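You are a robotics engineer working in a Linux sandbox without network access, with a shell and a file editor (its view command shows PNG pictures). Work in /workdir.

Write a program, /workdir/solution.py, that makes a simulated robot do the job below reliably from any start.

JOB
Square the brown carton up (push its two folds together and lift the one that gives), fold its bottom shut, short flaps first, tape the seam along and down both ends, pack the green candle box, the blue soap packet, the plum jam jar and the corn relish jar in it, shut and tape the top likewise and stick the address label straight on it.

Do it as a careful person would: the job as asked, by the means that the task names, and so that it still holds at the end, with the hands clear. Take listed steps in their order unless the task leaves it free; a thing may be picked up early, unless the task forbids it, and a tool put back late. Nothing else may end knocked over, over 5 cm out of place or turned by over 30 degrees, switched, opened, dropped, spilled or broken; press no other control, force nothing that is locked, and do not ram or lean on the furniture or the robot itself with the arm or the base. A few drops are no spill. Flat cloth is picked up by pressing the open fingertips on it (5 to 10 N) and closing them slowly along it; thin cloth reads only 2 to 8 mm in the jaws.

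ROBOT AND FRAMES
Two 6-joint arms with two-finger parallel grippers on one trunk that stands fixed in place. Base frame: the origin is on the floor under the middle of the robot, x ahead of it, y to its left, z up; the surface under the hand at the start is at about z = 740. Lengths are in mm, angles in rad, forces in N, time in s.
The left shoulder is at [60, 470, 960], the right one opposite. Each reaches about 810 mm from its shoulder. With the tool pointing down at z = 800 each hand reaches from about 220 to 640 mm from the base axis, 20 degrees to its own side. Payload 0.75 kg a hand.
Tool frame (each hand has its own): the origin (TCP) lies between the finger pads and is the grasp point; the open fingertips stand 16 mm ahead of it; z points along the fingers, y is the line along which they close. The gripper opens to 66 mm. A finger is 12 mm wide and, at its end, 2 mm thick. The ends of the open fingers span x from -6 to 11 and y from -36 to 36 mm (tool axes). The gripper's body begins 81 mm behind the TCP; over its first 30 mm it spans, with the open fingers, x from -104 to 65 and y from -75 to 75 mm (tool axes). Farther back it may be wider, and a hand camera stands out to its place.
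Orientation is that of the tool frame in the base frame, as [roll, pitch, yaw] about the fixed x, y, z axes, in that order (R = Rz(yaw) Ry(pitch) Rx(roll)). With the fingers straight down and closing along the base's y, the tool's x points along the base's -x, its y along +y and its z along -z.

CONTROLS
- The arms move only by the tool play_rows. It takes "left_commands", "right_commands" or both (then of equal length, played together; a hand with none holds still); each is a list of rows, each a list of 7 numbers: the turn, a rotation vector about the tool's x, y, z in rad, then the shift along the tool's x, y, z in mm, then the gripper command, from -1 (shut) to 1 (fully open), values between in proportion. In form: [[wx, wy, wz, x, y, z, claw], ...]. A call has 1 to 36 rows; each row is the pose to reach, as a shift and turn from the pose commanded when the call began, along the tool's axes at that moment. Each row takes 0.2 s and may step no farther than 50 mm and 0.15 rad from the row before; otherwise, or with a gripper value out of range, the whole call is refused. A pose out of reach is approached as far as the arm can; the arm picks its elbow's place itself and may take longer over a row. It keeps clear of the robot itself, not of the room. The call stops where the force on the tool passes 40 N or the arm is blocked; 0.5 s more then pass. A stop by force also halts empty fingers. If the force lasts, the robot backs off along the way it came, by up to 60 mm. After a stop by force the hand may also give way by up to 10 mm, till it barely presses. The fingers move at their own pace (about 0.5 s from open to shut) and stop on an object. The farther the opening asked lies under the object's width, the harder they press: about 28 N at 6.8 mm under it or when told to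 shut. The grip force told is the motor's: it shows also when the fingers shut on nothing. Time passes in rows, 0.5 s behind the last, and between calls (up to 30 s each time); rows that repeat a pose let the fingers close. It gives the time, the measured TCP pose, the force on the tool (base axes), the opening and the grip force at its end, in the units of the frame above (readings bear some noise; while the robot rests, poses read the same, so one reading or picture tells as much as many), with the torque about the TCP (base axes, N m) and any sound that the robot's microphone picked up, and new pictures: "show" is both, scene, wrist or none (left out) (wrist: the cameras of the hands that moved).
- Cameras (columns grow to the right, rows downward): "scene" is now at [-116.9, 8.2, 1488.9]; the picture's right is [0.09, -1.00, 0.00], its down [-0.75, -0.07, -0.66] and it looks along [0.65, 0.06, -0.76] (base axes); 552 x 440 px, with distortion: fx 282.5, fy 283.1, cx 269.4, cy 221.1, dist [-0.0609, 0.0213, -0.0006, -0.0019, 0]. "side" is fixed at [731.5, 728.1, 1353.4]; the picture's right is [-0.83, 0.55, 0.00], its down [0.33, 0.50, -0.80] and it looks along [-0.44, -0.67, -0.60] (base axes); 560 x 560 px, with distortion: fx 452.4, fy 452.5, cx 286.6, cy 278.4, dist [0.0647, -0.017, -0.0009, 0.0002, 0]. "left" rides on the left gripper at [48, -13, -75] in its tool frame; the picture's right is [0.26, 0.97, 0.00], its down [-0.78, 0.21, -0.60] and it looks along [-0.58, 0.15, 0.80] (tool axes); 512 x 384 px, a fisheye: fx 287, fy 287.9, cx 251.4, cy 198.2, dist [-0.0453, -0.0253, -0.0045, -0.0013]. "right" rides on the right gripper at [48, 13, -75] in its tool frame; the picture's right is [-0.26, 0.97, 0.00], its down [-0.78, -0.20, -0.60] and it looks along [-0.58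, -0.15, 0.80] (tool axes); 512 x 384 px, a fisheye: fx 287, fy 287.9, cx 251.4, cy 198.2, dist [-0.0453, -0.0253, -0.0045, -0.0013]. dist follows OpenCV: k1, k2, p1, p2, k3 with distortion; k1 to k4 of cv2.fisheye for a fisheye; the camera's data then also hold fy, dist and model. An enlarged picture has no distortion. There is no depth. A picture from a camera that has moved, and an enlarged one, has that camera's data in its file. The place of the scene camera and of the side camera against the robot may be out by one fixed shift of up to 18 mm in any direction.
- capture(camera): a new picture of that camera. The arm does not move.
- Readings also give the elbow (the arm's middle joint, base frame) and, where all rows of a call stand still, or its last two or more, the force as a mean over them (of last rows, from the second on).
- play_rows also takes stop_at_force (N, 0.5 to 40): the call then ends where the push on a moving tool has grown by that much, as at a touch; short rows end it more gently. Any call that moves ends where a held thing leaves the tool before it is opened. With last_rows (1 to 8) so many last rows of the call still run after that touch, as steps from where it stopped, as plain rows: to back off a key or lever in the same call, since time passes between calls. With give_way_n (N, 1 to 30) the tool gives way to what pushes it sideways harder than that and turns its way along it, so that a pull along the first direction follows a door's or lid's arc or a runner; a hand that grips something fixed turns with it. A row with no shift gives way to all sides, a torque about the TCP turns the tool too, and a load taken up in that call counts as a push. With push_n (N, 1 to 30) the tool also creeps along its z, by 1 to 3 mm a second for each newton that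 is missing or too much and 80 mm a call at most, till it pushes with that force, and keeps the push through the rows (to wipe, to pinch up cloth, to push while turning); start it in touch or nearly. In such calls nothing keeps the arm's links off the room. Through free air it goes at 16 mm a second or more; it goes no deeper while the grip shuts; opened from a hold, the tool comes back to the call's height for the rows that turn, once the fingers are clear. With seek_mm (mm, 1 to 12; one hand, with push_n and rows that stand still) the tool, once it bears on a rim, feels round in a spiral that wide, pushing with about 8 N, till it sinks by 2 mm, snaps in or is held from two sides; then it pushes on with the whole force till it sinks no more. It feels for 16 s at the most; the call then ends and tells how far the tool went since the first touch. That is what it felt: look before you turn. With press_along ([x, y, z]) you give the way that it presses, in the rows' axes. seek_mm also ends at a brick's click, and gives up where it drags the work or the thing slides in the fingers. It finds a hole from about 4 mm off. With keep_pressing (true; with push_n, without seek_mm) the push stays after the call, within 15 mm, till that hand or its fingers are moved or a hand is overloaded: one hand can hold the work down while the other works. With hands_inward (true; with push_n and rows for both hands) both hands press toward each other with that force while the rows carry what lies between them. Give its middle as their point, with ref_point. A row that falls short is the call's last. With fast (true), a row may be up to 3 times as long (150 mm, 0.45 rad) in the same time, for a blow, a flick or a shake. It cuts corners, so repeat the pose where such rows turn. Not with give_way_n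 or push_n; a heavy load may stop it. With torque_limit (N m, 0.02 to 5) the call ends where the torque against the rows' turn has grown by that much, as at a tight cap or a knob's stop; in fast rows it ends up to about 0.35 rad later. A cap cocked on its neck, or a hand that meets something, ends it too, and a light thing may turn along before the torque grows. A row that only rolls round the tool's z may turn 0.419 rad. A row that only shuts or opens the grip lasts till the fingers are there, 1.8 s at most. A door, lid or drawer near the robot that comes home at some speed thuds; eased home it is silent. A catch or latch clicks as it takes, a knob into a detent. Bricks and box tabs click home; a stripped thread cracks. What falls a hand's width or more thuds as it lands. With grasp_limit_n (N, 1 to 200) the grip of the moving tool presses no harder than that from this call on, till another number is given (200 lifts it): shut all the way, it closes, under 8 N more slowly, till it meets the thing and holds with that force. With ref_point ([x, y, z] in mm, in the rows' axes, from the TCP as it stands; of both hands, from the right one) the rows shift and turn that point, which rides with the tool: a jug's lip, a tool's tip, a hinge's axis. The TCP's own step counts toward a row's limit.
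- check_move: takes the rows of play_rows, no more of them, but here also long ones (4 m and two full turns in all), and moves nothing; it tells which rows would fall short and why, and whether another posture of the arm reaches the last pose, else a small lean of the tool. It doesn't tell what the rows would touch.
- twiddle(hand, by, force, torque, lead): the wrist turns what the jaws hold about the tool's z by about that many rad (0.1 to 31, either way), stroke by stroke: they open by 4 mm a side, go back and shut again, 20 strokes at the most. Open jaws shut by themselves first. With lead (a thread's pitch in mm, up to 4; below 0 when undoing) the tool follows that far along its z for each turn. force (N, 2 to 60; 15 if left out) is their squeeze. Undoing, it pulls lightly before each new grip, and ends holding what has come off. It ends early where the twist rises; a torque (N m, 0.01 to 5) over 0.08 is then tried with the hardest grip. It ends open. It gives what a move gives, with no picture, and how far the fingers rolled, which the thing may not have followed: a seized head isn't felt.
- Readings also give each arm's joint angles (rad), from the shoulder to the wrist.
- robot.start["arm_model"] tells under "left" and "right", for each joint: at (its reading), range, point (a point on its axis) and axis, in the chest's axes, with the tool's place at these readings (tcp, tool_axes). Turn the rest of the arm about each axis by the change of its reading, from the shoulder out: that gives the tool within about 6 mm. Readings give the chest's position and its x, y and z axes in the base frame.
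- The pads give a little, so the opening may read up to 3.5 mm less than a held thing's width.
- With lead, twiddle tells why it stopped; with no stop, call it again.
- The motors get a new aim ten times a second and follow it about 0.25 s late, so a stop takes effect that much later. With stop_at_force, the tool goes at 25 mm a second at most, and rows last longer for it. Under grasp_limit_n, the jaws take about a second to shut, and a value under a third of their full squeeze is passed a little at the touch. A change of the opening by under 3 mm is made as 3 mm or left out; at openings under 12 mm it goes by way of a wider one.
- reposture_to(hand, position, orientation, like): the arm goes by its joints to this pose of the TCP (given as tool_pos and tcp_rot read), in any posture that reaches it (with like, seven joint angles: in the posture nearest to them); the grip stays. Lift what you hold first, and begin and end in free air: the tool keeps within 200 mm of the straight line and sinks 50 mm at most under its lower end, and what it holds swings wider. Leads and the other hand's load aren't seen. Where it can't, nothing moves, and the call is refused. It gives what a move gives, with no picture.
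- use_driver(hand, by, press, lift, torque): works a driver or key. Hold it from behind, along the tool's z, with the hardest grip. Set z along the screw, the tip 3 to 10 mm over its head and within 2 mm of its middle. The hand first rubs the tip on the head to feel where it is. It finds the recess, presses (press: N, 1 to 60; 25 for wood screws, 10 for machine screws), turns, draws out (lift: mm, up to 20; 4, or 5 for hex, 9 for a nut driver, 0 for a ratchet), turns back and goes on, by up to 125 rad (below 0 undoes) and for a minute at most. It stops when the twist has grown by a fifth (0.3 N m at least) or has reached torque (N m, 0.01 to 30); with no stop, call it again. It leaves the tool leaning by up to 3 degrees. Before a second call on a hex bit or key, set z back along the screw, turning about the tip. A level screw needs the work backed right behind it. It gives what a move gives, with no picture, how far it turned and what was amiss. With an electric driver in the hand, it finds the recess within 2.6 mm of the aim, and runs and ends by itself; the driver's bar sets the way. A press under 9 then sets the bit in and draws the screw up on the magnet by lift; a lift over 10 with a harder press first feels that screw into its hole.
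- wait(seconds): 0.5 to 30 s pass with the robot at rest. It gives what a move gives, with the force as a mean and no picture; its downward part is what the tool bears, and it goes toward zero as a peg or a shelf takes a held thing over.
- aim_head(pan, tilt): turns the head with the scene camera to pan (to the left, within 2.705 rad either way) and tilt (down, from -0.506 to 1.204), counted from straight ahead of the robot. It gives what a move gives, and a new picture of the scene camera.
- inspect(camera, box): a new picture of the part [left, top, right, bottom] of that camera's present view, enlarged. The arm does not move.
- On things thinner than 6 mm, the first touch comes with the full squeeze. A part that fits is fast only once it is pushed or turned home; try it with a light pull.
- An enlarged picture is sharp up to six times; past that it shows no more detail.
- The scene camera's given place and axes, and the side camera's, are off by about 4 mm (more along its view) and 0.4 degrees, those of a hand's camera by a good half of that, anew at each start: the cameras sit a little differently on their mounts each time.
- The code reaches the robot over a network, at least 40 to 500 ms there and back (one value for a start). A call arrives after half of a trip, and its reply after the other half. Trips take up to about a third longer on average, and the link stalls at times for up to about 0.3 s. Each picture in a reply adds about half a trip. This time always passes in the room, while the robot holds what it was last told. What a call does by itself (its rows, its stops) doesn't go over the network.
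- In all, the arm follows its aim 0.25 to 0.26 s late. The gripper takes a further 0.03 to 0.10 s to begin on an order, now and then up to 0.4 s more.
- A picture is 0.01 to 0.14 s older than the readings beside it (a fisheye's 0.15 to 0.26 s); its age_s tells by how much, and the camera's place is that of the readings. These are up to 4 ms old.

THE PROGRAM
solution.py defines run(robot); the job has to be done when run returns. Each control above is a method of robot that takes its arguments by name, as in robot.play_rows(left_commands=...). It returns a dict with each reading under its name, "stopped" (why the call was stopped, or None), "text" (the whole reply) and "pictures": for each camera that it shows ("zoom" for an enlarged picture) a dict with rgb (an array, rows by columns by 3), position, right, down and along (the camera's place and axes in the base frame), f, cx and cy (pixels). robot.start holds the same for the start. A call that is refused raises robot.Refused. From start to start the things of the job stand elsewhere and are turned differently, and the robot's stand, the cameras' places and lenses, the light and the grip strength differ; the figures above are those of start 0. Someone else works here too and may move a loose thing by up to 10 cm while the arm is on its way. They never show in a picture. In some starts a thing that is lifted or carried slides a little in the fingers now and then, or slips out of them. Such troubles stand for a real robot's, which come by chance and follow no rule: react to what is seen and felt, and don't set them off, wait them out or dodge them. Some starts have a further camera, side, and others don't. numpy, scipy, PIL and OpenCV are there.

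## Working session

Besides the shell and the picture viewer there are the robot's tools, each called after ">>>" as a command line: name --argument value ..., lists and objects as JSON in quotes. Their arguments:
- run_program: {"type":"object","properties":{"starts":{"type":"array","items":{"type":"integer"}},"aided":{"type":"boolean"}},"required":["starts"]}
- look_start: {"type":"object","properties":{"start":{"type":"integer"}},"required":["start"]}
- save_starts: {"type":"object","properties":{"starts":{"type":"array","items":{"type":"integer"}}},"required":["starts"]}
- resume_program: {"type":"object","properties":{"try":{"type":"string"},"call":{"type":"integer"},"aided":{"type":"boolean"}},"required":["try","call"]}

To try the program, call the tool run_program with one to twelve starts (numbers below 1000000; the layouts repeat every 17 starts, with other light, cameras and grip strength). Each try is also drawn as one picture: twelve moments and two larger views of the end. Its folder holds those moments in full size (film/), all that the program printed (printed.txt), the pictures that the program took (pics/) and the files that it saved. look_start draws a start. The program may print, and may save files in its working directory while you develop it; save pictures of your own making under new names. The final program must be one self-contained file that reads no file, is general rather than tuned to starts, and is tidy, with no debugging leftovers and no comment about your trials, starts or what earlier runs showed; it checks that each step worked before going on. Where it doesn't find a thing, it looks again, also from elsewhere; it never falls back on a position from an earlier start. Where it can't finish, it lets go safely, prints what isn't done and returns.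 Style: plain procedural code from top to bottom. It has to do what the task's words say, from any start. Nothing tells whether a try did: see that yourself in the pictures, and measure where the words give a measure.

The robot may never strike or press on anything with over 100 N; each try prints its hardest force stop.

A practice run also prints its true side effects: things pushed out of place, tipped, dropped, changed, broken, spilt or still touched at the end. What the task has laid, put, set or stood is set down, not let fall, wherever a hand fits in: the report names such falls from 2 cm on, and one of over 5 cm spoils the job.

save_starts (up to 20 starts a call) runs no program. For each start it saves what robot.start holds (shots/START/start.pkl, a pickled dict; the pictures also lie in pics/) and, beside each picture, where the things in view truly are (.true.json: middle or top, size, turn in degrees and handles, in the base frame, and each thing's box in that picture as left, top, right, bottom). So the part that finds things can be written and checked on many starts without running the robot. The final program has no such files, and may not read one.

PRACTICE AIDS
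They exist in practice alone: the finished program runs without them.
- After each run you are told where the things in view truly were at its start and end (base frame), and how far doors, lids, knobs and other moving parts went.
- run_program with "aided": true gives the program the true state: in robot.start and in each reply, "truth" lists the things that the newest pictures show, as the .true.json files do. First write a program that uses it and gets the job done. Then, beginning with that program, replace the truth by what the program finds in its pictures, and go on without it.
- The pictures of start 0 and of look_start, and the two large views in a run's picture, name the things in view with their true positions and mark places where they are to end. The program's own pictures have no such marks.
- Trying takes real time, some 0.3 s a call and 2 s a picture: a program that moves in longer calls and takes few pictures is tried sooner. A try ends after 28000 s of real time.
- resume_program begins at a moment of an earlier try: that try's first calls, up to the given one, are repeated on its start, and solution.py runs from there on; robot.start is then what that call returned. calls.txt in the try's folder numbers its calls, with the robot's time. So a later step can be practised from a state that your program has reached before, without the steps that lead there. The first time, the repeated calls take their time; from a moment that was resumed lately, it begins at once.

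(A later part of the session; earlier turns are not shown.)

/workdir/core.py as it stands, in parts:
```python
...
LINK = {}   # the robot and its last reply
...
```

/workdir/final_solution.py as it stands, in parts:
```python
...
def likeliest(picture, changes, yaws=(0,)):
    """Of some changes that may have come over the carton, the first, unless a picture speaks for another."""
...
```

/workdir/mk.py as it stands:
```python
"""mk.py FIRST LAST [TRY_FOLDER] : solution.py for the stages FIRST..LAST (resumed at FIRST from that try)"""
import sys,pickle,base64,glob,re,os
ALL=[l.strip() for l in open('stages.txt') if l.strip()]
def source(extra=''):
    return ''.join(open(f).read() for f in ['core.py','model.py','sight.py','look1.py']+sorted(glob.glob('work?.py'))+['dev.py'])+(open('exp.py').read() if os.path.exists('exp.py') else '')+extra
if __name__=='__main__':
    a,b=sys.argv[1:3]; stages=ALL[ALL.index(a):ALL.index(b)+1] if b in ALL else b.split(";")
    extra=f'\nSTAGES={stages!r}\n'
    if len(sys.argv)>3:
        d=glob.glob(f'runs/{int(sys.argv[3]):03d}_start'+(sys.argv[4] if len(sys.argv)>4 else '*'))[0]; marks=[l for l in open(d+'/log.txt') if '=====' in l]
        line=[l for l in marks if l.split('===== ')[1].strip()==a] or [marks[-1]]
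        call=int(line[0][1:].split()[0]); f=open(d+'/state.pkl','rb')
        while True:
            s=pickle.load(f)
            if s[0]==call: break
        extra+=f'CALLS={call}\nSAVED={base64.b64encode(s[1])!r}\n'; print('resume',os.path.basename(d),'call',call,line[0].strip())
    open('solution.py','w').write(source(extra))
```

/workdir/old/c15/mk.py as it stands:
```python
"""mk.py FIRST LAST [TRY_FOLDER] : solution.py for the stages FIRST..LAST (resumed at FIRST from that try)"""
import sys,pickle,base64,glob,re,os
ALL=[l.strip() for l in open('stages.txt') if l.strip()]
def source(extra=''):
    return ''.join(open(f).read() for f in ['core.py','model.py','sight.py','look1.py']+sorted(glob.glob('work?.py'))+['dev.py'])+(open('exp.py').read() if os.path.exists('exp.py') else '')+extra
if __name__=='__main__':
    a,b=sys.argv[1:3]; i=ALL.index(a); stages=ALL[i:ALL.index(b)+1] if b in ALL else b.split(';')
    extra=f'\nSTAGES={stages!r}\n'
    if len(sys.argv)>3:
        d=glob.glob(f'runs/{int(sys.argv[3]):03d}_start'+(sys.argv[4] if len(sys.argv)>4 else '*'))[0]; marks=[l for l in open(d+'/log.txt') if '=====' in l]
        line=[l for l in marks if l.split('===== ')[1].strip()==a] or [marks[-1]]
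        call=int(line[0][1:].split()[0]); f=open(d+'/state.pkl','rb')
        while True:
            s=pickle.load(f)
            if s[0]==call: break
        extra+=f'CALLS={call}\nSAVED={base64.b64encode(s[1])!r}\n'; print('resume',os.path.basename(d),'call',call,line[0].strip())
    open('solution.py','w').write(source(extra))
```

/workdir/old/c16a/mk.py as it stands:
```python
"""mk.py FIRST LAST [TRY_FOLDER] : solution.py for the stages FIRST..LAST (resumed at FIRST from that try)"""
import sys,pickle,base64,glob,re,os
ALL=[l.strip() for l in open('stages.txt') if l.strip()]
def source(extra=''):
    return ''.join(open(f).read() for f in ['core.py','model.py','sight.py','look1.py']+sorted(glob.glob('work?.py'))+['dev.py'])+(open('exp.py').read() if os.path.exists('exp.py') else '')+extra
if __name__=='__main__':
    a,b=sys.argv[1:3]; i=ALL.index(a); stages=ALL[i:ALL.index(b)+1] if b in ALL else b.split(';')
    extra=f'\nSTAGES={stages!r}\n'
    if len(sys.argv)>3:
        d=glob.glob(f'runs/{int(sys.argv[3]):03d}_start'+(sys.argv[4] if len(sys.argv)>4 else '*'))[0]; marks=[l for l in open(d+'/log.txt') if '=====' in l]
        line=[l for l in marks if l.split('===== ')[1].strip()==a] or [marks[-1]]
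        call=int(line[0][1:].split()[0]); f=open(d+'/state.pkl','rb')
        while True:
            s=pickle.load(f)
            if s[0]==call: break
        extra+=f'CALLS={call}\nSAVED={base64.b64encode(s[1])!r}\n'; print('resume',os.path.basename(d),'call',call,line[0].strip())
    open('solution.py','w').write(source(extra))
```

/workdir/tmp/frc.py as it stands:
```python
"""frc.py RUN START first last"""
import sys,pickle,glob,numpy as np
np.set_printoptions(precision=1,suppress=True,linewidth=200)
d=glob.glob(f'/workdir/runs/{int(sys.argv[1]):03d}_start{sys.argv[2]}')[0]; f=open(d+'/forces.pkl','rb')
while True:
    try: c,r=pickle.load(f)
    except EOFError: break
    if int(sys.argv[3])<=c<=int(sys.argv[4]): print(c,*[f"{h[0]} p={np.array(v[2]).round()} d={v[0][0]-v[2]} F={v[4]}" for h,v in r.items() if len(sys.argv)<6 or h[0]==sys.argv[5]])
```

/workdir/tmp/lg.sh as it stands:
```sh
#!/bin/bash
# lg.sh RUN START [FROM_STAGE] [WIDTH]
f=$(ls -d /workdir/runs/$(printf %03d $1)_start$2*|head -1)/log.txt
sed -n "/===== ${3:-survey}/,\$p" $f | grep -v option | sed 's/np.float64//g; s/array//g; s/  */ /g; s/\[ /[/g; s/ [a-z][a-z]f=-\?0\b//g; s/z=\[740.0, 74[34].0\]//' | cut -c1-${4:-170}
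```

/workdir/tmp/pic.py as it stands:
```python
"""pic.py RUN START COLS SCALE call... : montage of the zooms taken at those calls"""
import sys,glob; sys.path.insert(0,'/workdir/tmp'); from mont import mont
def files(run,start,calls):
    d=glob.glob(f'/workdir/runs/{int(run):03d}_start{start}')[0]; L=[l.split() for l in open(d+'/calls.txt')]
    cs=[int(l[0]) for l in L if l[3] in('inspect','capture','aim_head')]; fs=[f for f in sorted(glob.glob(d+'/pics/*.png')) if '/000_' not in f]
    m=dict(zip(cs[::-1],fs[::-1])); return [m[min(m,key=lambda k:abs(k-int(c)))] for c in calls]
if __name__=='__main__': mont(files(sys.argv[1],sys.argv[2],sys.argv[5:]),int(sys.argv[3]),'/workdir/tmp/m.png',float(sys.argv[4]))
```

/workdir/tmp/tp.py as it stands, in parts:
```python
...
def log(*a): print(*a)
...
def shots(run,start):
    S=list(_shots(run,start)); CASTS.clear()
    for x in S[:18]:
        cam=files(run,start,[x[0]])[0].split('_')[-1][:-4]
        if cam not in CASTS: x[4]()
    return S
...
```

```bash
cd /workdir && bash tmp/lg.sh 106 107 open_carton 220 | head -90; grep -n "def likeliest" -A22 look1.py;  grep -n "def look_at_carton" -A40 look1.py
```

```text
[50 105.0] ===== open_carton
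[50 105.0] ===== free_carton()
[52 114.2] look [315. 21.] yaw 90 wall 2 m 0.94 err [-0. 1. -0. 0.] 
[64 126.7] dragged l: e=[-0.2 0.6 0. ] F=[4. 1. 2.] gap=66/0N r: e=[-13.7 0.6 -0.4] F=[-11. -6. 18.] gap=50/2N
[66 128.0] look [337. 18.] yaw 93 wall 2 m 0.95 err [-1. 0. -1. 0.] 
[68 129.5] look [337. 18.] yaw 93 wall 2 m 0.95 err [-1. 0. -1. 0.] 
[79 141.2] dragged l: e=[-0.2 0.6 -0.1] F=[4. 0. 2.] gap=66/0N r: e=[-3.4 -6.1 -0. ] F=[-8. -13. 19.] gap=50/0N
[81 142.4] look [357. 46.] yaw 94 wall 2 m 0.94 err [-0. 0. -0. 0.] 
[81 142.4] ===== square_up()
[84 152.8] look [357. 46.] yaw 94 wall 2 m 0.95 err [0. 0. -0. 0.] 
[96 164.7] touch -0.5 -9.5
[110 178.4] squeezed at 11.1 l: e=[-0.3 0. 0. ] F=[-3. 24. -0.] gap=0/25N r: e=[4.1 2.3 3.4] F=[-3. -27. 1.] gap=58/12N
[112 181.7] lifted -9.6 l: e=[0.1 -0.5 0.6] F=[-1. 16. -2.] gap=0/24N r: e=[2.7 2.7 6.7] F=[-2. -16. 2.] gap=56/5N
[113 181.7] true [356. 75.] yaw 95 wall 31 
[114 183.6] arc l: e=[0.9 0.4 -1. ] F=[5. 8. -5.] gap=0/25N r: e=[1.5 5. 9.7] F=[-3. -14. 7.] gap=55/3N
[115 185.8] arc l: e=[0.4 0.6 1.5] F=[-3. 7. 0.] gap=0/24N r: e=[-2. 4.9 8.2] F=[2. -0. 4.] gap=54/1N
[116 187.5] arc l: e=[3. 1. -0.6] F=[-3. 6. 1.] gap=0/24N r: e=[-0.2 4.6 6.7] F=[5. 3. 4.] gap=54/0N
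[120 193.8] caged l: e=[8.2 4.7 -1.1] F=[-1. 13. 0.] gap=0/24N r: e=[4.9 7.9 33.2] F=[-7. -11. 14.] gap=66/0N
[121 193.8] true [367. 19.] yaw 92 wall 99 
[127 204.9] bent l: e=[-0.5 -1.1 -1. ] F=[0. -0. -3.] gap=0/25N r: e=[3.2 7.1 9.7] F=[-2. 0. 13.] gap=64/0N
[128 204.9] true [361. 37.] yaw 93 wall 111 
[129 206.6] bent l: e=[-0.5 -1.1 -0.9] F=[1. 0. -4.] gap=0/25N r: e=[-0.2 -1.4 -5.4] F=[-4. -10. 10.] gap=66/0N
[130 206.6] true [356. 27.] yaw 94 wall 135 
[132 209.0] look [355. -14.] yaw 95 wall 119 m 0.83 err [1. 1. -0. -1.] 
[132 209.0] ===== stand_up()
[134 213.7] look [355. -14.] yaw 94 wall 119 m 0.86 err [1. 1. -1. -1.] 
[137 217.4] left holds l: e=[0.7 2.8 -1.7] F=[0. -0. 4.] gap=0/25N r: e=[-2.5 -3.2 -12.4] F=[4. 5. -2.] gap=66/0N
[139 218.9] look [373. -18.] yaw 96 wall 59 m 0.45 err [12. 46. 2. -55.] tilt=18 z=740 
[140 218.9] look [378. -49.] yaw 96 wall 140 m 0.41 err [17. 15. 2. 27.] tilt=18 z=740 
[141 218.9] look [378. -49.] yaw 97 wall 140 m 0.47 err [18. 17. 3. 27.] tilt=18 z=740 
[141 218.9] TROUBLE the carton is not to be seen open_carton:1399 g:2437 stand_up:1361 look_at_carton:1014
[148 234.8] marks [6476. 4648. 6411. 6708. 6561.]
[149 234.8] look [459. -171.] yaw 105 wall 101 m 0.26 err [28. 37. 18. 5.] tilt=32 z=740 
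[150 234.8] look [459. -166.] yaw 105 wall 87 m 0.30 err [27. 42. 18. -9.] tilt=32 z=740 
[151 234.8] look [459. -166.] yaw 105 wall 87 m 0.31 err [28. 42. 18. -9.] tilt=32 z=740 
[151 234.8] TROUBLE the carton is not to be seen look_again:2272 look_at_carton:1014
[158 245.8] marks [6450. 4666. 6412. 6677. 6588.]
[159 245.8] look [463. -185.] yaw 105 wall 103 m 0.26 err [32. 23. 18. 7.] tilt=32 z=740 
[160 245.8] look [458. -166.] yaw 105 wall 87 m 0.30 err [27. 43. 18. -9.] tilt=32 z=740 
[161 245.8] look [459. -166.] yaw 105 wall 87 m 0.31 err [27. 42. 18. -9.] tilt=32 z=740 
[161 245.8] TROUBLE the carton is not to be seen look_again:2272 look_at_carton:1014
[168 256.8] marks [6465. 4645. 6401. 6689. 6544.]
[169 256.8] look [458. -164.] yaw 105 wall 92 m 0.27 err [26. 44. 18. -4.] tilt=32 z=740 
[170 256.8] look [458. -165.] yaw 105 wall 88 m 0.30 err [27. 43. 18. -8.] tilt=32 z=740 
[171 256.8] look [459. -166.] yaw 105 wall 87 m 0.31 err [28. 42. 18. -9.] tilt=32 z=740 
[171 256.8] TROUBLE the carton is not to be seen look_again:2272 look_at_carton:1014
[177 267.8] TROUBLE given up
[177 267.8] END
[178 267.8] true [431. -208.] yaw 87 wall 96 tilt=32 z=740 
[179 267.8] true [431. -208.] yaw 87 wall 96 tilt=32 z=740 
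149:def likeliest(picture, changes, yaws=(0,)):
150-    """Of some changes that may have come over the carton, the first, unless a picture speaks for another."""
151-    before, marks = WORLD['box'], []
152-    for change in changes:
153-        WORLD['box'] = {**before, **change}
154-        marks.append(find_carton(picture, yaws, (0,), 30 * len(yaws))[2])
155-    WORLD['box'] = before
156-    log('   marks', np.round(marks))
157-    marks[0] += 0.08 * abs(marks[0])
158-    return changes[int(np.argmax(marks))]
159-
160-
161-def set_thing(name, x):
162-    centre, R = np.array([x[0], x[1], TABLE + LOOKS[name][1]]), turn(Z, x[2])
163-    WORLD['things'][name] = centre, x[2]
164-    if name == 'address label':
165-        WORLD['blocks']['feeder'] = block(centre + R @ [0, 14, -37], [120, 142, 78], R)
166-    elif name == 'leaflet':
167-        WORLD['blocks'][name] = block(centre + R @ turn(Y, -54) @ [0, 0, -30], [336, 426, 66], R @ turn(Y, -54))
168-    else:
169-        WORLD['blocks'][name] = block(centre, GOODS.get(name, (307, 125, 58)), R)
170-
171-
137:def look_at_carton(yaws=(0, -12, 12), walls=(0,), reach=130):
138-    for half in (290, 380, 480):
139-        picture = zoom(WORLD['blocks']['carton'][0], half)
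140-        x, match, _ = find_carton(picture, yaws, walls, reach)
141-        saw_carton(x, match)
142-        if match > 0.5:
143-            set_box(middle=x[:2], u=heading(x[3]), wall=x[4])
144-            return picture
145-        yaws, walls, reach = range(-48, 49, 12), (0, -20, 20), reach + 60
146-    raise Trouble('the carton is not to be seen')
147-
148-
149-def likeliest(picture, changes, yaws=(0,)):
150-    """Of some changes that may have come over the carton, the first, unless a picture speaks for another."""
151-    before, marks = WORLD['box'], []
152-    for change in changes:
153-        WORLD['box'] = {**before, **change}
154-        marks.append(find_carton(picture, yaws, (0,), 30 * len(yaws))[2])
155-    WORLD['box'] = before
156-    log('   marks', np.round(marks))
157-    marks[0] += 0.08 * abs(marks[0])
158-    return changes[int(np.argmax(marks))]
159-
160-
161-def set_thing(name, x):
162-    centre, R = np.array([x[0], x[1], TABLE + LOOKS[name][1]]), turn(Z, x[2])
163-    WORLD['things'][name] = centre, x[2]
164-    if name == 'address label':
165-        WORLD['blocks']['feeder'] = block(centre + R @ [0, 14, -37], [120, 142, 78], R)
166-    elif name == 'leaflet':
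167-        WORLD['blocks'][name] = block(centre + R @ turn(Y, -54) @ [0, 0, -30], [336, 426, 66], R @ turn(Y, -54))
168-    else:
169-        WORLD['blocks'][name] = block(centre, GOODS.get(name, (307, 125, 58)), R)
170-
171-
172-def find(picture, name, place, yaws, reach):
173-    """Look for a thing round a place in a picture, note it if it is there, and say how well it matches."""
174-    likeness = LOOKS[name][2](picture)
175-    signs = 2 * likeness - 1 if name == 'address label' else evidence(picture, likeness)
176-    if 'jar' in name:
177-        centre, yaw = WORLD['things']['red tape gun']
```

```bash
cd /workdir && export OMP_NUM_THREADS=1; python3 tmp/frc.py 106 107 129 147; python3 tmp/pic.py 106 107 3 1 121 128 130 134 139 149
```

```text
129 l p=[ 306.  540. 1088.] d=[-0.8  2.1  7.4] F=[0.7, 0.0, -3.5] r p=[366. -10. 890.] d=[-2.1  2.7 -6.7] F=[-4.2, -9.7, 10.0]
131 l p=[ 306.  540. 1088.] d=[-0.8  2.   7.4] F=[0.5, -0.2, -3.0] r p=[367. -68. 916.] d=[ 0.4 -1.9 17.1] F=[4.3, 4.6, -0.9]
133 l p=[349.  96. 949.] d=[ 1.5 -5.5  3.3] F=[-3.9, 4.8, -0.3] r p=[367. -69. 916.] d=[ 0.1 -0.7 16.6] F=[5.1, 5.0, -1.1]
135 l p=[348.  94. 950.] d=[ 1.  -3.5  2.5] F=[-3.6, 3.5, -2.7] r p=[367. -69. 916.] d=[ 0.1 -0.6 16.5] F=[4.7, 4.2, -0.8]
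136 l p=[349.  93. 952.] d=[ 2.4 -2.9  3. ] F=[-2.0, 2.5, 0.4] r p=[367. -69. 916.] d=[ 0.1 -0.6 16.4] F=[3.8, 5.0, 0.0]
137 l p=[349.  96. 902.] d=[-2.2 -0.  -7.1] F=[0.5, -0.3, 4.2] r p=[368. -69. 916.] d=[-0.4 -0.2 16.4] F=[4.1, 5.4, -1.5]
138 l p=[349.  94. 901.] d=[-1.8  1.4 -6.1] F=[0.6, -2.8, 5.8] r p=[370. -79. 970.] d=[ 3.8 -1.1 24. ] F=[-0.1, 3.4, -5.2]
142 l p=[348.  94. 900.] d=[-1.5  1.  -4.8] F=[0.5, 0.1, 1.1] r p=[ 372.  -92. 1001.] d=[ 1.6 -1.2 20.2] F=[-1.2, 1.0, -3.6]
143 l p=[348.  94. 900.] d=[-1.5  1.  -4.8] F=[1.1, -0.7, 1.7] r p=[ 373.  -94. 1051.] d=[-1.  -1.3 19.8] F=[0.2, 0.1, -4.6]
144 l p=[347. 108. 927.] d=[ 1.5 -1.9 18.5] F=[-0.8, -0.2, -3.3] r p=[ 373.  -94. 1052.] d=[-1.  -1.3 19.4] F=[0.2, 0.6, -4.8]
145 l p=[350. 105. 981.] d=[-0.  -0.2 18.1] F=[-0.1, -0.4, -3.9] r p=[ 373.  -94. 1052.] d=[-1.  -1.3 19.4] F=[-0.1, -1.0, -3.4]
146 l p=[350. 105. 981.] d=[-0.  -0.3 17.7] F=[-0.9, 0.1, -4.3] r p=[ 308. -540. 1091.] d=[-4.5 -1.   1.3] F=[4.7, -1.1, 2.2]
147 l p=[ 307.  541. 1087.] d=[-4.4  0.4  3.4] F=[4.6, 0.8, 1.9] r p=[ 307. -540. 1090.] d=[-4.3 -0.5  1.5] F=[4.3, -1.3, 2.4]
```

View /workdir/tmp/m.png

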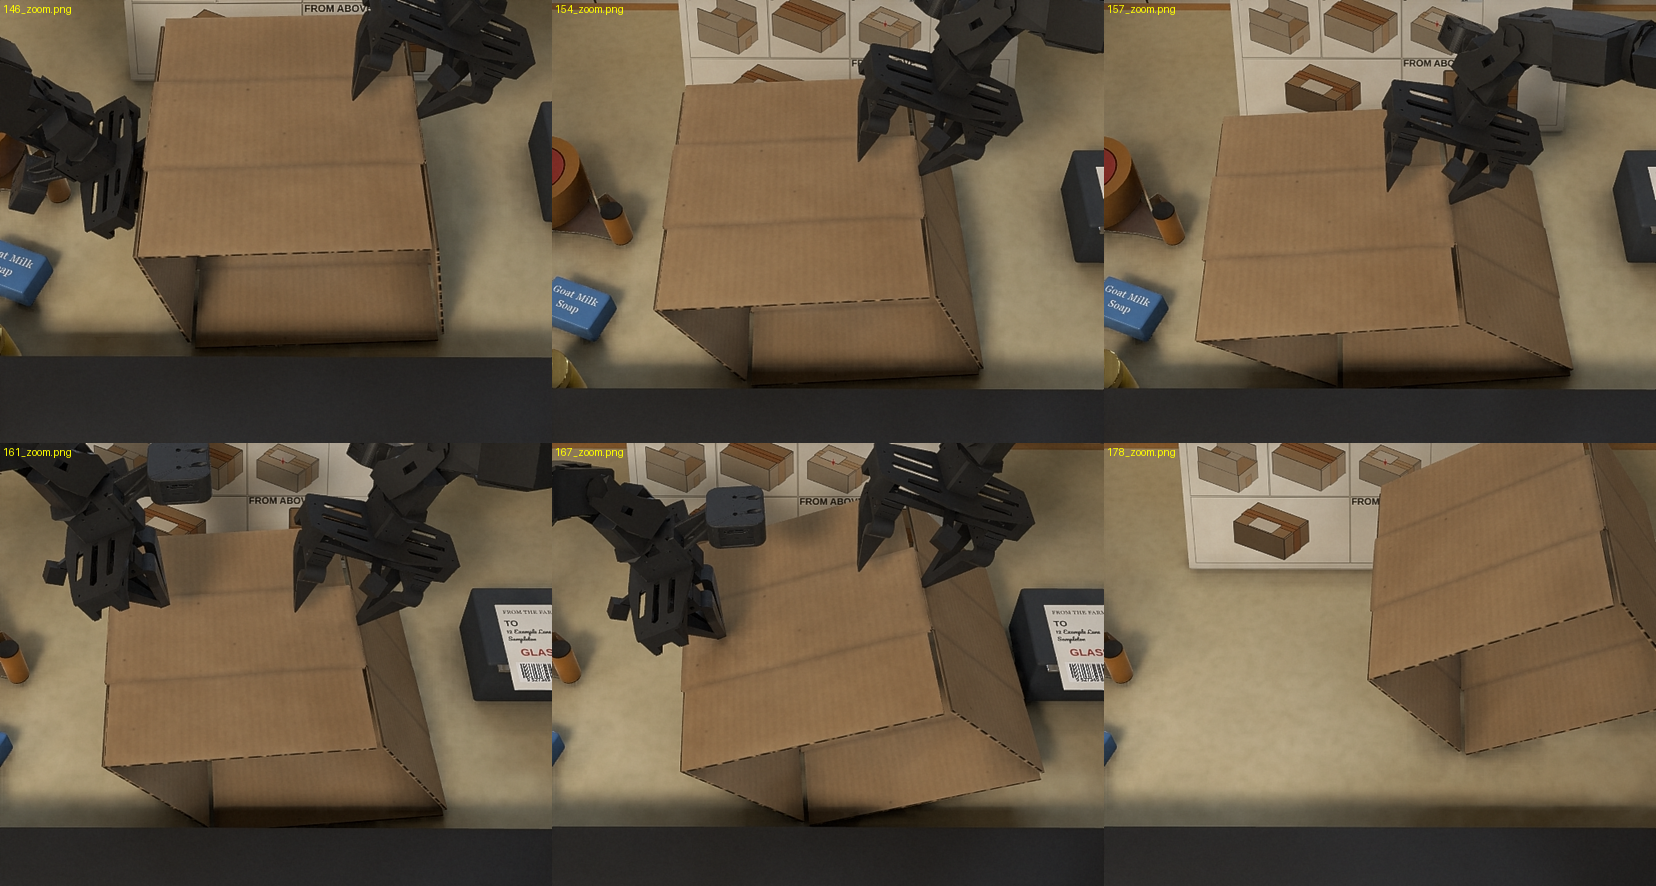

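```bash
cd /workdir && export OMP_NUM_THREADS=1; sed -n 300,460p work1.py; sed -n 88,136p look1.py; cat tmp/ed.py; cat dry.py | head -80
```

```text
        def key(crease, u, opening, tilt):
            R = turn(u, -tilt) @ axes(-Z * cosd(lean) - u * sind(lean), flip * np.cross(Z, u))
            return tips_at(crease + 40 * u + tilt / 2 * np.cross(Z, u) + 61 * Z, R, opening)

        place = middle + (SHORT / 2 + 2) * heading(yaw + 90) + (at(0, 0, -1)[2] - TABLE) * Z
        pinch = key(front_wall(), WORLD['box']['u'], OPEN, tilt)
        return [shifted(pinch, 50 * Z), pinch, shifted(pinch, 0, 0), key(place, heading(yaw), 0, 0)]

    way = approach({'left': lambda: [keys(tilt, lean, flip) for tilt in (0, 15) for lean in (0, 10, 20)
                                     for flip in (1, -1)]}, look_at_carton)['left']
    move('left', way[1], step=15)
    jaws('left', 0)
    if not 1 < gap('left') < 7:
        raise Trouble('the front flap is not between the fingers')
    move('left', way[3], step=12)
    set_box(middle=middle - SHORT / 2 * cosd(WORLD['box']['wall']) * heading(yaw), u=heading(yaw))


def release_flap():
    jaws('left', OPEN)
    nudge('left', 60 * Z)


def turn_for_taping():
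    """Place the carton so that the left arm can bear the gun at both ends, and its handle passes the leaflet."""
    for yaw in range(34 if WORLD['box']['state'] == 'standing' else 41, 48):
        middle = WORLD['station'] + np.interp(WORLD['station'][0], [365, 392], [2.8, 1.2]) * (yaw - 34) * Y
        handle = middle + np.outer([330, 380, 435], heading(yaw)) + (at(0, 0, -10)[2] - TABLE) * Z
        if distance_to_block(handle, WORLD['blocks']['leaflet']).min() > 42:
            break
    log('   option: yaw', yaw)
    for slack in (13, 18, 24):
        lack = yaw + 2 - yaw_of(WORLD['box']['u'])
        if abs(lack) < 3.2 and np.linalg.norm(WORLD['box']['middle'] - middle) < slack:
            return
        draw_into_place(middle, yaw + 2 + np.clip(lack / 2, -1.5, 2))
        release_flap()
        look_at_carton()


def squaring_keys(lean):
    """Push the near flap beside the pinched wall: the carton comes square and the flap folds in."""
    u, n = box_axes()

    def key(wall, inward, height, opening, across):
        back = -u * cosd(wall) - n * sind(wall)
        out = np.cross(back, Z)
        point = front_wall() - (LONG / 2 + 2) * u + across * back + (2 - inward) * out + (height - 2) * Z
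        return tips_at(point, leaning(-out, lean, -1), opening)

    wall = min(WORLD['box']['wall'], 90)
    steps = ((0, 66, 3, 60, 53), (15, 66, 5, 60, 53), (30, 64, 6, 54, 56), (45, 60, 6, 44, 61),
             (60, 56, 5, 28, 68), (75, 52, 4, 16, 78), (90, 48, 2, 0, 80), (105, 46, 0, 0, 80))
    return [key(wall - 8, -25, 64, 60, 53), key(wall, 0, 64, 60, 53)] + [
        key(90, r * sind(fold) + more, r * cosd(fold), opening, across)
        for fold, r, more, opening, across in steps]


def creasing_keys(end, first, last, roll, flip):
    """Astride an end wall, one finger folds the short flap in and squeezes it against the wall.

    Bent that far, the flap springs back only to level.
    """
    u, n = box_axes()
    R = axes(-(Z * cosd(roll) + n * sind(roll)) * cosd(24) - end * u * sind(24), flip * end * u)
    steps = ((0, 66, 66), (25, 62, 66), (45, 56, 66), (70, 50, 66), (90, 48, 66), (110, 48, 66),
             (125, 47, 58), (140, 44, 44), (155, 40, 26), (165, 38, 15), (170, 38, 8))
    keys = [tips_at(on_short_flap(end, 0, r, fold), R, opening, -flip)
            for fold, r, opening in steps if first <= fold <= last]
    way_out = [k for k in keys[:0:-1]] + [shifted(keys[1], 55 * Z - 15 * end * u)]
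    return [shifted(keys[0], 20 * end * u + 8 * Z)] + keys + way_out


def crease(hand, end, first, last=170):
    keys = approach({hand: lambda: [creasing_keys(end, first, last, roll, flip)
                                    for roll in (0, 10, 20, 30, -10) for flip in (1, -1)]},
                    look_at_carton)[hand]
    half = len(keys) // 2 + 1
    move(hand, *keys[1:half], step=6)
    note('creased')
    move(hand, *keys[half:], step=10)


def fold_bottom_short_flaps():
    draw_into_place(WORLD['station'], STATION_YAW)
    for _ in range(3):
        look_at_carton(walls=(0, -15, 15))
        keys = approach({'right': lambda: [squaring_keys(lean) for lean in (55, 50)]}, look_at_carton)['right']
        move('right', *keys[1:], step=6)
        settle('right')
        set_box(middle=WORLD['station'], wall=88, folds=[0, 0, 0, 95])
        look_at_carton()
        if abs(WORLD['box']['wall'] - 90) < 7:
            break
        move('right', *keys[::-1], step=12)
        set_box(folds=[0, 0, 0, 15])
    else:
        raise Trouble('the carton does not come square')
    R = aim('right')[1]
    move('right', tips_at(on_short_flap(-1, 0, 48, 80), R, 0), tips_at(on_short_flap(-1, 0, 52, 50), R, 10),
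         tips_at(at(-128, 0, 48), R, 40), tips_at(at(-140, 0, 10), R, 56), tips_at(at(-136, 0, -22), R, 56),
         tips_at(at(-127, 0, -22), R, 56), step=14)
    release_flap()
    set_box(folds=[0, 0, 0, 50])
    crease('left', 1, 0)
    set_box(folds=[0, 92, 0, 50])
    withdraw('right', 30)
    crease('right', -1, 25)
    set_box(folds=[0, 92, 0, 92])
    look_at_carton()


def long_flap_keys(side, a, first, R):
    keys = [tips_at(on_long_flap(side, a, 60, fold), R, 0) for fold in range(first, 91, 15)]
    return [shifted(keys[0], (25 - first) * side * box_axes()[1]), *keys, shifted(keys[-1], -5 * Z)]


def front_flap_options(first):
    return [long_flap_keys(1, 88, first, slanting(azimuth, lean, flip))
            for azimuth in (-90, -110) for lean in (40, 46) for flip in (1, -1)]


def back_flap_keys(first):
    """The shut fingers fold the back flap; in five more keys one of them reaches over the seam."""
    R = slanting(40, 43, 1)
    point, raised = on_long_flap(-1, 80, 60, 90) - 6 * Z, turn(turn(Z, 40) @ box_axes()[0], 12) @ R
    return [*long_flap_keys(-1, 80, first, R), *[tips_at(point, raised, w, 1) for w in (0, 22, 44, OPEN)],
            tips_at(point - 4 * Z, R, OPEN, 1)]


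def hold_seam(keys):
    """The right hand takes over both long flaps, which frees the left one."""
    set_box(folds=[88, 92, 88, 92])
    WORLD['doubts'] = [{'folds': [50, 92, back, 92]} for back in (50, -40)]
    note('folded'); peek()
    move('right', *keys, step=7, bend=4)
    bear('right', 9)
    note('holding')
    n = box_axes()[1]
    move('left', shifted(aim('left'), 20 * n + 40 * Z), shifted(aim('left'), 100 * n + 100 * Z))
    if likeliest(look_at_carton(), [{}, *WORLD['doubts']]) or lag('right', -Z) > 32:
        raise Trouble('the long flaps are not held shut')


def hold_taped_seam():
    keys = approach({'right': lambda: [[shifted(back_flap_keys(0)[-1], up * Z) for up in (60, 0)]]}, look_at_carton)
    move('right', keys['right'][1], step=10)
    bear('right', 9)


def fold_long_flaps():
    first = -45 if min(WORLD['box']['folds']) < 0 else 0
    keys = approach({'left': lambda: front_flap_options(first), 'right': lambda: [back_flap_keys(first)]}, look_at_carton)
    play({'left': keys['left'][1:], 'right': keys['right'][1:-5]}, step=7)
    hold_seam(keys['right'][-5:])
                certainty = np.linalg.inv(np.linalg.inv(certainty) + np.diag([0.5, 0.5, 0.5, 0.15, 0.15, 0.15])**2)
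                normal += slopes.T @ certainty @ slopes
                right += slopes.T @ certainty @ error
                good.append(camera)
        errors = np.linalg.solve(normal, right)
    if min(good.count(hand) for hand in HANDS) < 3:
        raise Trouble('the cameras do not agree on the carton')
    return {camera: errors[part] for camera, part in columns.items()}


def calibrate():
    """Each hand's camera and the head look at the flat carton, so that all three agree on places."""
    middle, views = WORLD['box']['middle'], []
    for hand in HANDS:
        for q in most_unlike(viewing_postures(hand, middle, -Z, 0.4, 330), 5):
            travel(hand, q, OPEN)
            views.append((hand, glance(hand), reading(hand)[0], influences(hand, joints(hand))))
        park(hand)
    picture = look_at_carton()
    if np.linalg.norm(WORLD['box']['middle'] - middle) > 4:
        raise Trouble('the carton was moved')
    views.append(('scene', picture, picture['position'], np.eye(6)))
    ERRORS.update(solve_errors(views, carton_parts('lying', carton_guess())))
    for hand in HANDS:
        offset = ARM[hand]['offset'] = np.radians(ERRORS[hand][:6])
        q = ARM[hand]['q'] + offset
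        ARM[hand].update(q=q, target=ARM[hand]['target'] + offset, aim=(*forward(hand, q), OPEN))
    look_at_carton()
    look_at_goods()
    look_at('address label')
    look_for(['leaflet'], WORLD['things']['leaflet'][0], 340)


def carton_guess(yaw=0, wall=0):
    box = WORLD['box']
    return np.r_[box['middle'], yaw_of(box['u']) + yaw, box['wall'] + wall, box['folds'],
                 [90 * (box['state'] == 'upright')] * 4]


def find_carton(picture, yaws, walls, reach):
    state, flat = WORLD['box']['state'], WORLD['box']['wall'] < 5 and walls == (0,)
    upper, lower = {'lying': (1, 1), 'standing': (10, 4), 'upright': (12, 0.1)}[state]
    spread = [30, 30, 0.1 if state == 'lying' else 1, 10, 0.1 if flat else 2 if state == 'upright' else 10,
              *[upper] * 4, *[lower] * 4]
    likeness = like_flat_card(picture) if flat else like_card(picture)
    return locate(picture, evidence(picture, likeness), lambda x: carton_parts(state, x),
                  [carton_guess(yaw, wall) for yaw in yaws for wall in walls], spread, reach)


def edit(f,*pairs):
    """edit(file, old, new, ...); old may be (start, end) markers"""
    s=open(f).read()
    for a,b in zip(pairs[::2],pairs[1::2]):
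        if isinstance(a,tuple):
            i=s.index(a[0]); j=s.index(a[1],i) if a[1] else len(s); s=s[:i]+b+s[j:]
        else:
            assert s.count(a)==1,(f,a,s.count(a)); s=s.replace(a,b)
    open(f,'w').write(s)
"""Kinematics-only stand-in: dry.py [-v] START... (all stages)"""
import sys,pickle,json,glob,time,numpy as np
from scipy.spatial.transform import Rotation as Rot
import core as K, mk
class Fake:
    class Refused(Exception): pass
    def __init__(s,n):
        s.start=pickle.load(open(f'shots/{n}/start.pkl','rb')); T={}
        for f in glob.glob(f'shots/{n}/pics/*.true.json'):
            for t in json.load(open(f))['things']: T[t['name']]=t
        if 'red tape gun' not in T:
            c,y={4:((480,370),-82),9:((640,330),-82),13:((610,450),-82),14:((560,390),-60),16:((570,470),-82)}[n]
            T['red tape gun']={'name':'red tape gun','centre':[*c,769],'size':[307,125,58],'yaw':y}
        s.start['truth']=list(T.values()); s.r=dict(s.start); s.calls=0; s.pics=0
        s.cmd={h:(np.array(s.r[h+'_tool_pos']),Rot.from_euler('xyz',s.r[h+'_tcp_rot']).as_matrix()) for h in K.HANDS}
        s.q={h:np.delete(np.array(s.r[h+'_joint angles']),2) for h in K.HANDS}; s.qc={h:s.q[h].copy() for h in K.HANDS}
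    def out(s,dt=0.1):
        s.calls+=1; s.r=dict(s.r); s.r['time']=round(s.r['time']+dt,1); s.r['stopped']=None; s.r['text']=''; return s.r
    def play_rows(s,**kw):
        r=s.out(0)
        for h in K.HANDS:
            rows=kw.get(h+'_commands')
            if not rows: continue
            assert len(rows)<=36
            p0,R0=s.cmd[h]
            for row in rows:
                p=p0+R0@row[3:6]; R=R0@Rot.from_rotvec(row[:3]).as_matrix(); q=K.inverse(h,p,R,s.qc[h])
                if q is None: print('DRY: out of reach',s.M['LINK']['stage'],h,p); continue
                if np.abs(q-s.qc[h]).max()>0.7: print('DRY: jump',s.M['LINK']['stage'],h,p,(q-s.qc[h]).round(2).tolist())
                s.qc[h]=q; w,sag=K.softness(q); s.q[h]=np.clip(s.q[h],q+sag-w,q+sag+w)
            s.cmd[h]=(p,R); pm,Rm=K.forward(h,s.q[h])
            r[h+'_tool_pos']=pm.tolist(); r[h+'_tcp_rot']=Rot.from_matrix(Rm).as_euler('xyz').tolist()
            r[h+'_joint angles']=np.insert(s.q[h],2,0).tolist(); r[h+'_finger_gap']=max(33*(1+rows[-1][6]),s.width(h)); n=len(rows)
        r['time']=round(r['time']+0.2*n+0.6,1)
        return r
    def width(s,h): return s.M['LINK'].get('dry width') if h=='left' and s.M['LINK'].get('dry width') else 2.5
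    def wait(s,seconds): return s.out(seconds)
    def capture(s,camera): return s.out()
    def inspect(s,camera,box): return s.out()
    def aim_head(s,pan,tilt): return s.out()
LEAF=[[f+96,e-210,0] for f,e in zip([640,670,660,670,545,572,560,590,730,730,680,620,610,740,700,570,690],[220,230,170,130,170,230,90,160,130,110,50,170,240,160,120,150,230])]
def one(n):
    import io,contextlib
    buf=io.StringIO()
    with contextlib.redirect_stdout(buf):
        t=time.time(); R=Fake(n); M={'DRY':True,'VERBOSE':'-v' in sys.argv,'TRUE_LEAFLET':'-l' in sys.argv}; exec(compile(mk.source(f'\nSTAGES={mk.ALL!r}\n'),'sol','exec'),M); R.M=M
        def feel(ds,reach,**kw): M['play']({h:[M['shifted'](M['aim'](h),(18 if h=='right' and len(ds)>1 else 10)*d)] for h,d in ds.items()}); return True
        def survey():
            W=M['WORLD']; W.update(blocks={},things={}); M['park'](*K.HANDS); T={t['name']:t for t in R.start['truth']}; t=T['brown carton']; u=-K.heading(t['yaw'])
            M['set_box'](state='lying',middle=np.array(t['centre'])-85*u,u=u,wall=2.2,folds=[0]*4)
            for k in (*M['GOODS'],'red tape gun','address label'): M['set_thing'](k,[*T[k]['centre'][:2],T[k]['yaw']])
            M['set_thing']('leaflet',LEAF[n]); M['choose_station']()
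        for k in ('calibrate','look_at_carton','look_at','look_at_goods','look_from_hand','look_at_held_gun','likeliest','check_label','glance'): M[k]=lambda *a,**k:None
        M['look_at_held_gun']=lambda *a:True; M['is_bare']=lambda *a:np.zeros(1,bool)
        M['label_slip']=lambda *k:(np.zeros(3),0)
        def grip(name,options,width,*a,g=M['grip']): M['LINK']['dry width']=width; return g(name,options,width,*a)
        def let_go(o,g=M['let_go']): M['LINK']['dry width']=0; return g(o)
        def attempt(step,*a): M['WORLD']['doubts']=[]; return step(*a)
        M.update(grip=grip,let_go=let_go,attempt=attempt)
        M['survey']=survey; exec(open('dry_more.py').read(),M)
        M['feel']=feel; M['squeeze']=lambda:12; M['press_folds']=lambda f:None; M['span']=lambda c=iter(range(0,-1000,-10)):next(c); M['bear']=lambda *a:None; M['run'](R)
    return f"--- {n}: {R.calls} calls {R.r['time']} s, cpu {time.time()-t:.0f} "+' '.join(f'{k}({v})' for k,v in M['LINK'].get('warn',{}).items() if v)+"\n"+buf.getvalue()
if __name__=='__main__':
    from multiprocessing import Pool
    starts=[int(a) for a in sys.argv[1:] if a[0]!='-'] or range(17)
    with Pool(2) as P:
        for s in P.imap(one,starts): print(s,end='')
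```

```bash
cd /workdir && export OMP_NUM_THREADS=1; cat > tmp/flipcheck.py <<'E'
import sys,re; sys.path.insert(0,'/workdir/tmp')
from tp import *
for run,start in [(106,s) for s in (90,89,96,102,103,104,105,109,112,116,118)]:
    L=open(f'/workdir/runs/{run}_start{start}/log.txt').read().split('\n')
    calls=[int(l[1:].split()[0]) for l in L if '===== turn_for_taping2' in l]+([357] if start==90 else [])
    for call,stage,truth,box,get in shots(run,start):
        if call in calls:
            p=get(); t=truth['brown carton']; LINK['reply']={'time':0}
            print(start,call,box['state'],'true yaw',t['yaw'],end=' ')
            likeliest(p,[{'state':'upright','folds':[0]*4},{'state':'standing','folds':[90]*4}],(0,-12,12))
E
python3 tmp/flipcheck.py; bash tmp/lg.sh 106 103 fold_bottom_short 220 | head -24;  bash tmp/lg.sh 106 116 stand_up 220 | head -40
```

```text
90 357 standing true yaw 24.0    marks [10877. 10443.]
90 379 upright true yaw -177.0    marks [10377. 10311.]
89 321 upright true yaw 24.0    marks [12200. 12056.]
96 345 upright true yaw 24.0    marks [11893. 11540.]
102 328 upright true yaw 24.0    marks [11562. 11475.]
103 334 upright true yaw 23.0    marks [11788. 11654.]
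104 333 upright true yaw 24.0    marks [12507. 12495.]
105 322 upright true yaw 24.0    marks [12056. 11853.]
109 288 upright true yaw 24.0    marks [11699. 11499.]
112 355 upright true yaw 25.0    marks [12748. 12736.]
116 376 upright true yaw 23.0    marks [12296. 11994.]
118 296 upright true yaw 24.0    marks [11627. 11576.]
[132 246.6] ===== fold_bottom_short_flaps
[134 253.3] look [354. -1.] yaw 34 wall 88 m 0.90 err [2. 1. 0. 1.] 
[139 259.1] look [355. -1.] yaw 34 wall 88 m 0.93 err [3. 1. 0. 1.] 
[141 266.2] look [356. -1.] yaw 34 wall 87 m 0.83 err [3. 0. 0. 1.] 
[146 276.3] !! ['stopped in row 1 (right hand): the force on the tool passed its limit at 51 N (the readings are from after the stop); the commanded pose is now the measured one']
[146 277.5] TROUBLE stopped in row 1 (right hand): the force on the tool passed its limit at 51 N (the readings are from after the stop); the commanded pose is now the measured one fold_bottom_short_flaps:1502 settle:315
[154 297.3] marks [8573.]
[155 297.3] look [379. 10.] yaw 37 wall 88 m 0.85 err [5. 2. 0. 0.] 
[156 297.3] saw tape [556. 403. -81.] m 0.73 err [6. -3. 1.]
[156 297.3] saw candle [334. 486. -98.] m 0.44 err [1. 2. 1.]
[156 297.3] saw soap [431. 331. -1.] m 0.52 err [8. 2. 3.]
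[156 297.3] saw jam [336. 374. 0.] m 0.56 err [1. -1. 0.]
[156 297.3] saw relish [325. 294. -0.] m 0.74 err [1. -1. 0.]
[158 304.9] look [379. 11.] yaw 37 wall 87 m 0.90 err [5. 2. 0. 0.] rbf=18
[165 312.7] look [364. 4.] yaw 36 wall 88 m 0.82 err [4. 1. -0. 1.] rbf=18
[167 321.1] look [365. 3.] yaw 36 wall 86 m 0.84 err [5. 1. -0. -1.] rbf=18
[174 333.3] look [370. 6.] yaw 36 wall 91 m 0.85 err [5. 0. 0. -1.] rbf=114
[179 344.9] look [365. 4.] yaw 36 wall 90 m 0.85 err [2. -0. -0. 1.] rbf=60
[184 356.1] creased l: e=[6.2 3.4 3.7] F=[3. -2. -3.] gap=9/8N r: e=[-1.1 -2.5 -6.8] F=[-3. -4. 0.] gap=56/0N
[188 367.5] look [363. 19.] yaw 31 wall 88 m 0.95 err [2. 1. -1. 1.] lbf=126 rbf=59
[190 370.9] look [363. 18.] yaw 32 wall 87 m 0.91 err [2. -0. -0. 0.] lbf=126 rbf=59
[195 375.2] !! ['stopped in row 24 (right hand): the held thing left the tool; the commanded pose is now the measured one']
[196 383.5] creased l: e=[0.6 -1.4 5.8] F=[-5. 3. -3.] gap=66/0N r: e=[0.4 0.3 2.5] F=[-0. -0. 6.] gap=8/10N
[198 388.2] look [360. 23.] yaw 33 wall 89 m 0.92 err [2. 1. -0. 1.] lbf=93 rbf=100
[124 231.2] ===== stand_up()
[126 238.4] look [388. -144.] yaw 104 wall 120 m 0.89 err [2. 3. -0. 1.] 
[131 244.4] left holds l: e=[-3. 2.2 -5.2] F=[0. -1. 4.] gap=0/26N r: e=[-5.3 -6.7 -12.6] F=[3. 3. -1.] gap=66/0N
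[133 246.0] look [345. -125.] yaw 105 wall 99 m 0.63 err [-44. 32. 1. -30.] 
[136 256.1] look [345. -125.] yaw 105 wall 99 m 0.66 err [-44. 33. 1. -30.] 
[140 261.6] pinched l: e=[-3. 2.2 -6.4] F=[2. -2. 4.] gap=0/26N r: e=[-0.3 0.5 1.8] F=[-1. 0. -4.] gap=0/25N
[140 261.6] TROUBLE the flap is not between the fingers open_carton:1399 g:2437 stand_up:1375
[147 280.5] marks [10024. 3921. 5781. 8672. 6345.]
[148 280.5] look [406. -216.] yaw 104 wall 84 m 0.92 err [1. 4. -0. 1.] 
[149 280.5] saw tape [575. 348. -61.] m 0.70
[149 280.5] saw candle [386. 380. -94.] m 0.59 err [-4. 5. 2.]
[149 280.5] saw soap [289. 242. 3.] m 0.57 err [1. 3. 4.]
[149 280.5] saw jam [334. 414. -0.] m 0.47 err [19. 22. 0.]
[149 280.5] saw relish [451. 262. 0.] m 0.68 err [-3. 3. 0.]
[149 280.5] ===== square_up()
[153 295.1] look [406. -216.] yaw 104 wall 84 m 0.93 err [2. 4. -0. 1.] 
[168 313.2] arc l: e=[-1.5 -7. 5.7] F=[-3. 8. 1.] gap=0/26N r: e=[-4. 13.8 1. ] F=[1. -2. 1.] gap=54/2N
[169 314.9] arc l: e=[-1. -8.2 6.1] F=[0. 1. -1.] gap=0/26N r: e=[-3.2 10.8 0.2] F=[1. -1. 2.] gap=54/1N
[170 316.7] arc l: e=[-2.7 -2.5 3.7] F=[-4. 7. 2.] gap=0/25N r: e=[-3.1 5.2 -1.1] F=[1. -0. -2.] gap=54/0N
[176 325.5] caged l: e=[-0.3 -1.4 3.3] F=[-7. 11. 3.] gap=0/26N r: e=[3.2 -3.4 5.7] F=[6. -3. 13.] gap=66/0N
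[177 325.5] true [405. -223.] yaw 103 wall 95 
[187 343.6] bent l: e=[0.6 0.9 -0.1] F=[5. 2. 2.] gap=0/25N r: e=[-9.7 -1.1 -18.3] F=[1. 4. 6.] gap=66/1N
[188 343.6] true [393. -210.] yaw 103 wall 128 
[193 349.6] bent l: e=[0.6 0.9 -0.1] F=[5. 1. 1.] gap=0/26N r: e=[-3.4 -5.2 -7. ] F=[0. -3. 10.] gap=66/0N
[194 349.6] true [393. -187.] yaw 103 wall 135 
[196 352.1] look [400. -211.] yaw 103 wall 115 m 0.89 err [2. 4. -0. 0.] 
[196 352.1] ===== stand_up()
[198 359.9] look [400. -210.] yaw 103 wall 115 m 0.88 err [2. 4. 0. 0.] 
[201 364.1] left holds l: e=[0.8 2.9 4.4] F=[-1. 2. 10.] gap=0/26N r: e=[-5.1 -2.5 -6.5] F=[-2. 0. -2.] gap=66/0N
[203 365.7] look [403. -217.] yaw 104 wall 119 m 0.90 err [2. 4. 1. 0.] rtf=2
[206 375.9] look [404. -218.] yaw 104 wall 120 m 0.85 err [2. 4. 1. 1.] 
[209 380.5] pinched l: e=[0.1 2.8 0.8] F=[-0. -1. 10.] gap=0/25N r: e=[0.1 1.2 -3.7] F=[2. 2. -11.] gap=3/33N
[214 396.9] true [352. -6.] yaw 34 wall 89 bbf=-3
[214 396.9] down l: e=[-0.2 2.4 -1.7] F=[5. 1. 3.] gap=0/25N r: e=[1.5 0.9 5.9] F=[2. 1. 6.] gap=2/33N
[217 400.6] look [354. -2.] yaw 34 wall 90 m 0.94 err [0. 2. 0. 1.] bbf=-4
[217 400.6] ===== fold_bottom_short_flaps
[219 407.2] look [354. -2.] yaw 34 wall 90 m 0.94 err [0. 3. 0. 1.] bbf=-4
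[225 414.3] look [360. -0.] yaw 35 wall 87 m 0.93 err [2. 3. 1. 1.] bbf=-4
[227 421.5] look [361. -0.] yaw 35 wall 86 m 0.89 err [3. 3. 1. 0.] bbf=-4
[233 433.3] look [374. 7.] yaw 35 wall 91 m 0.91 err [3. 3. 0. 0.] bbf=-4 rbf=115
```

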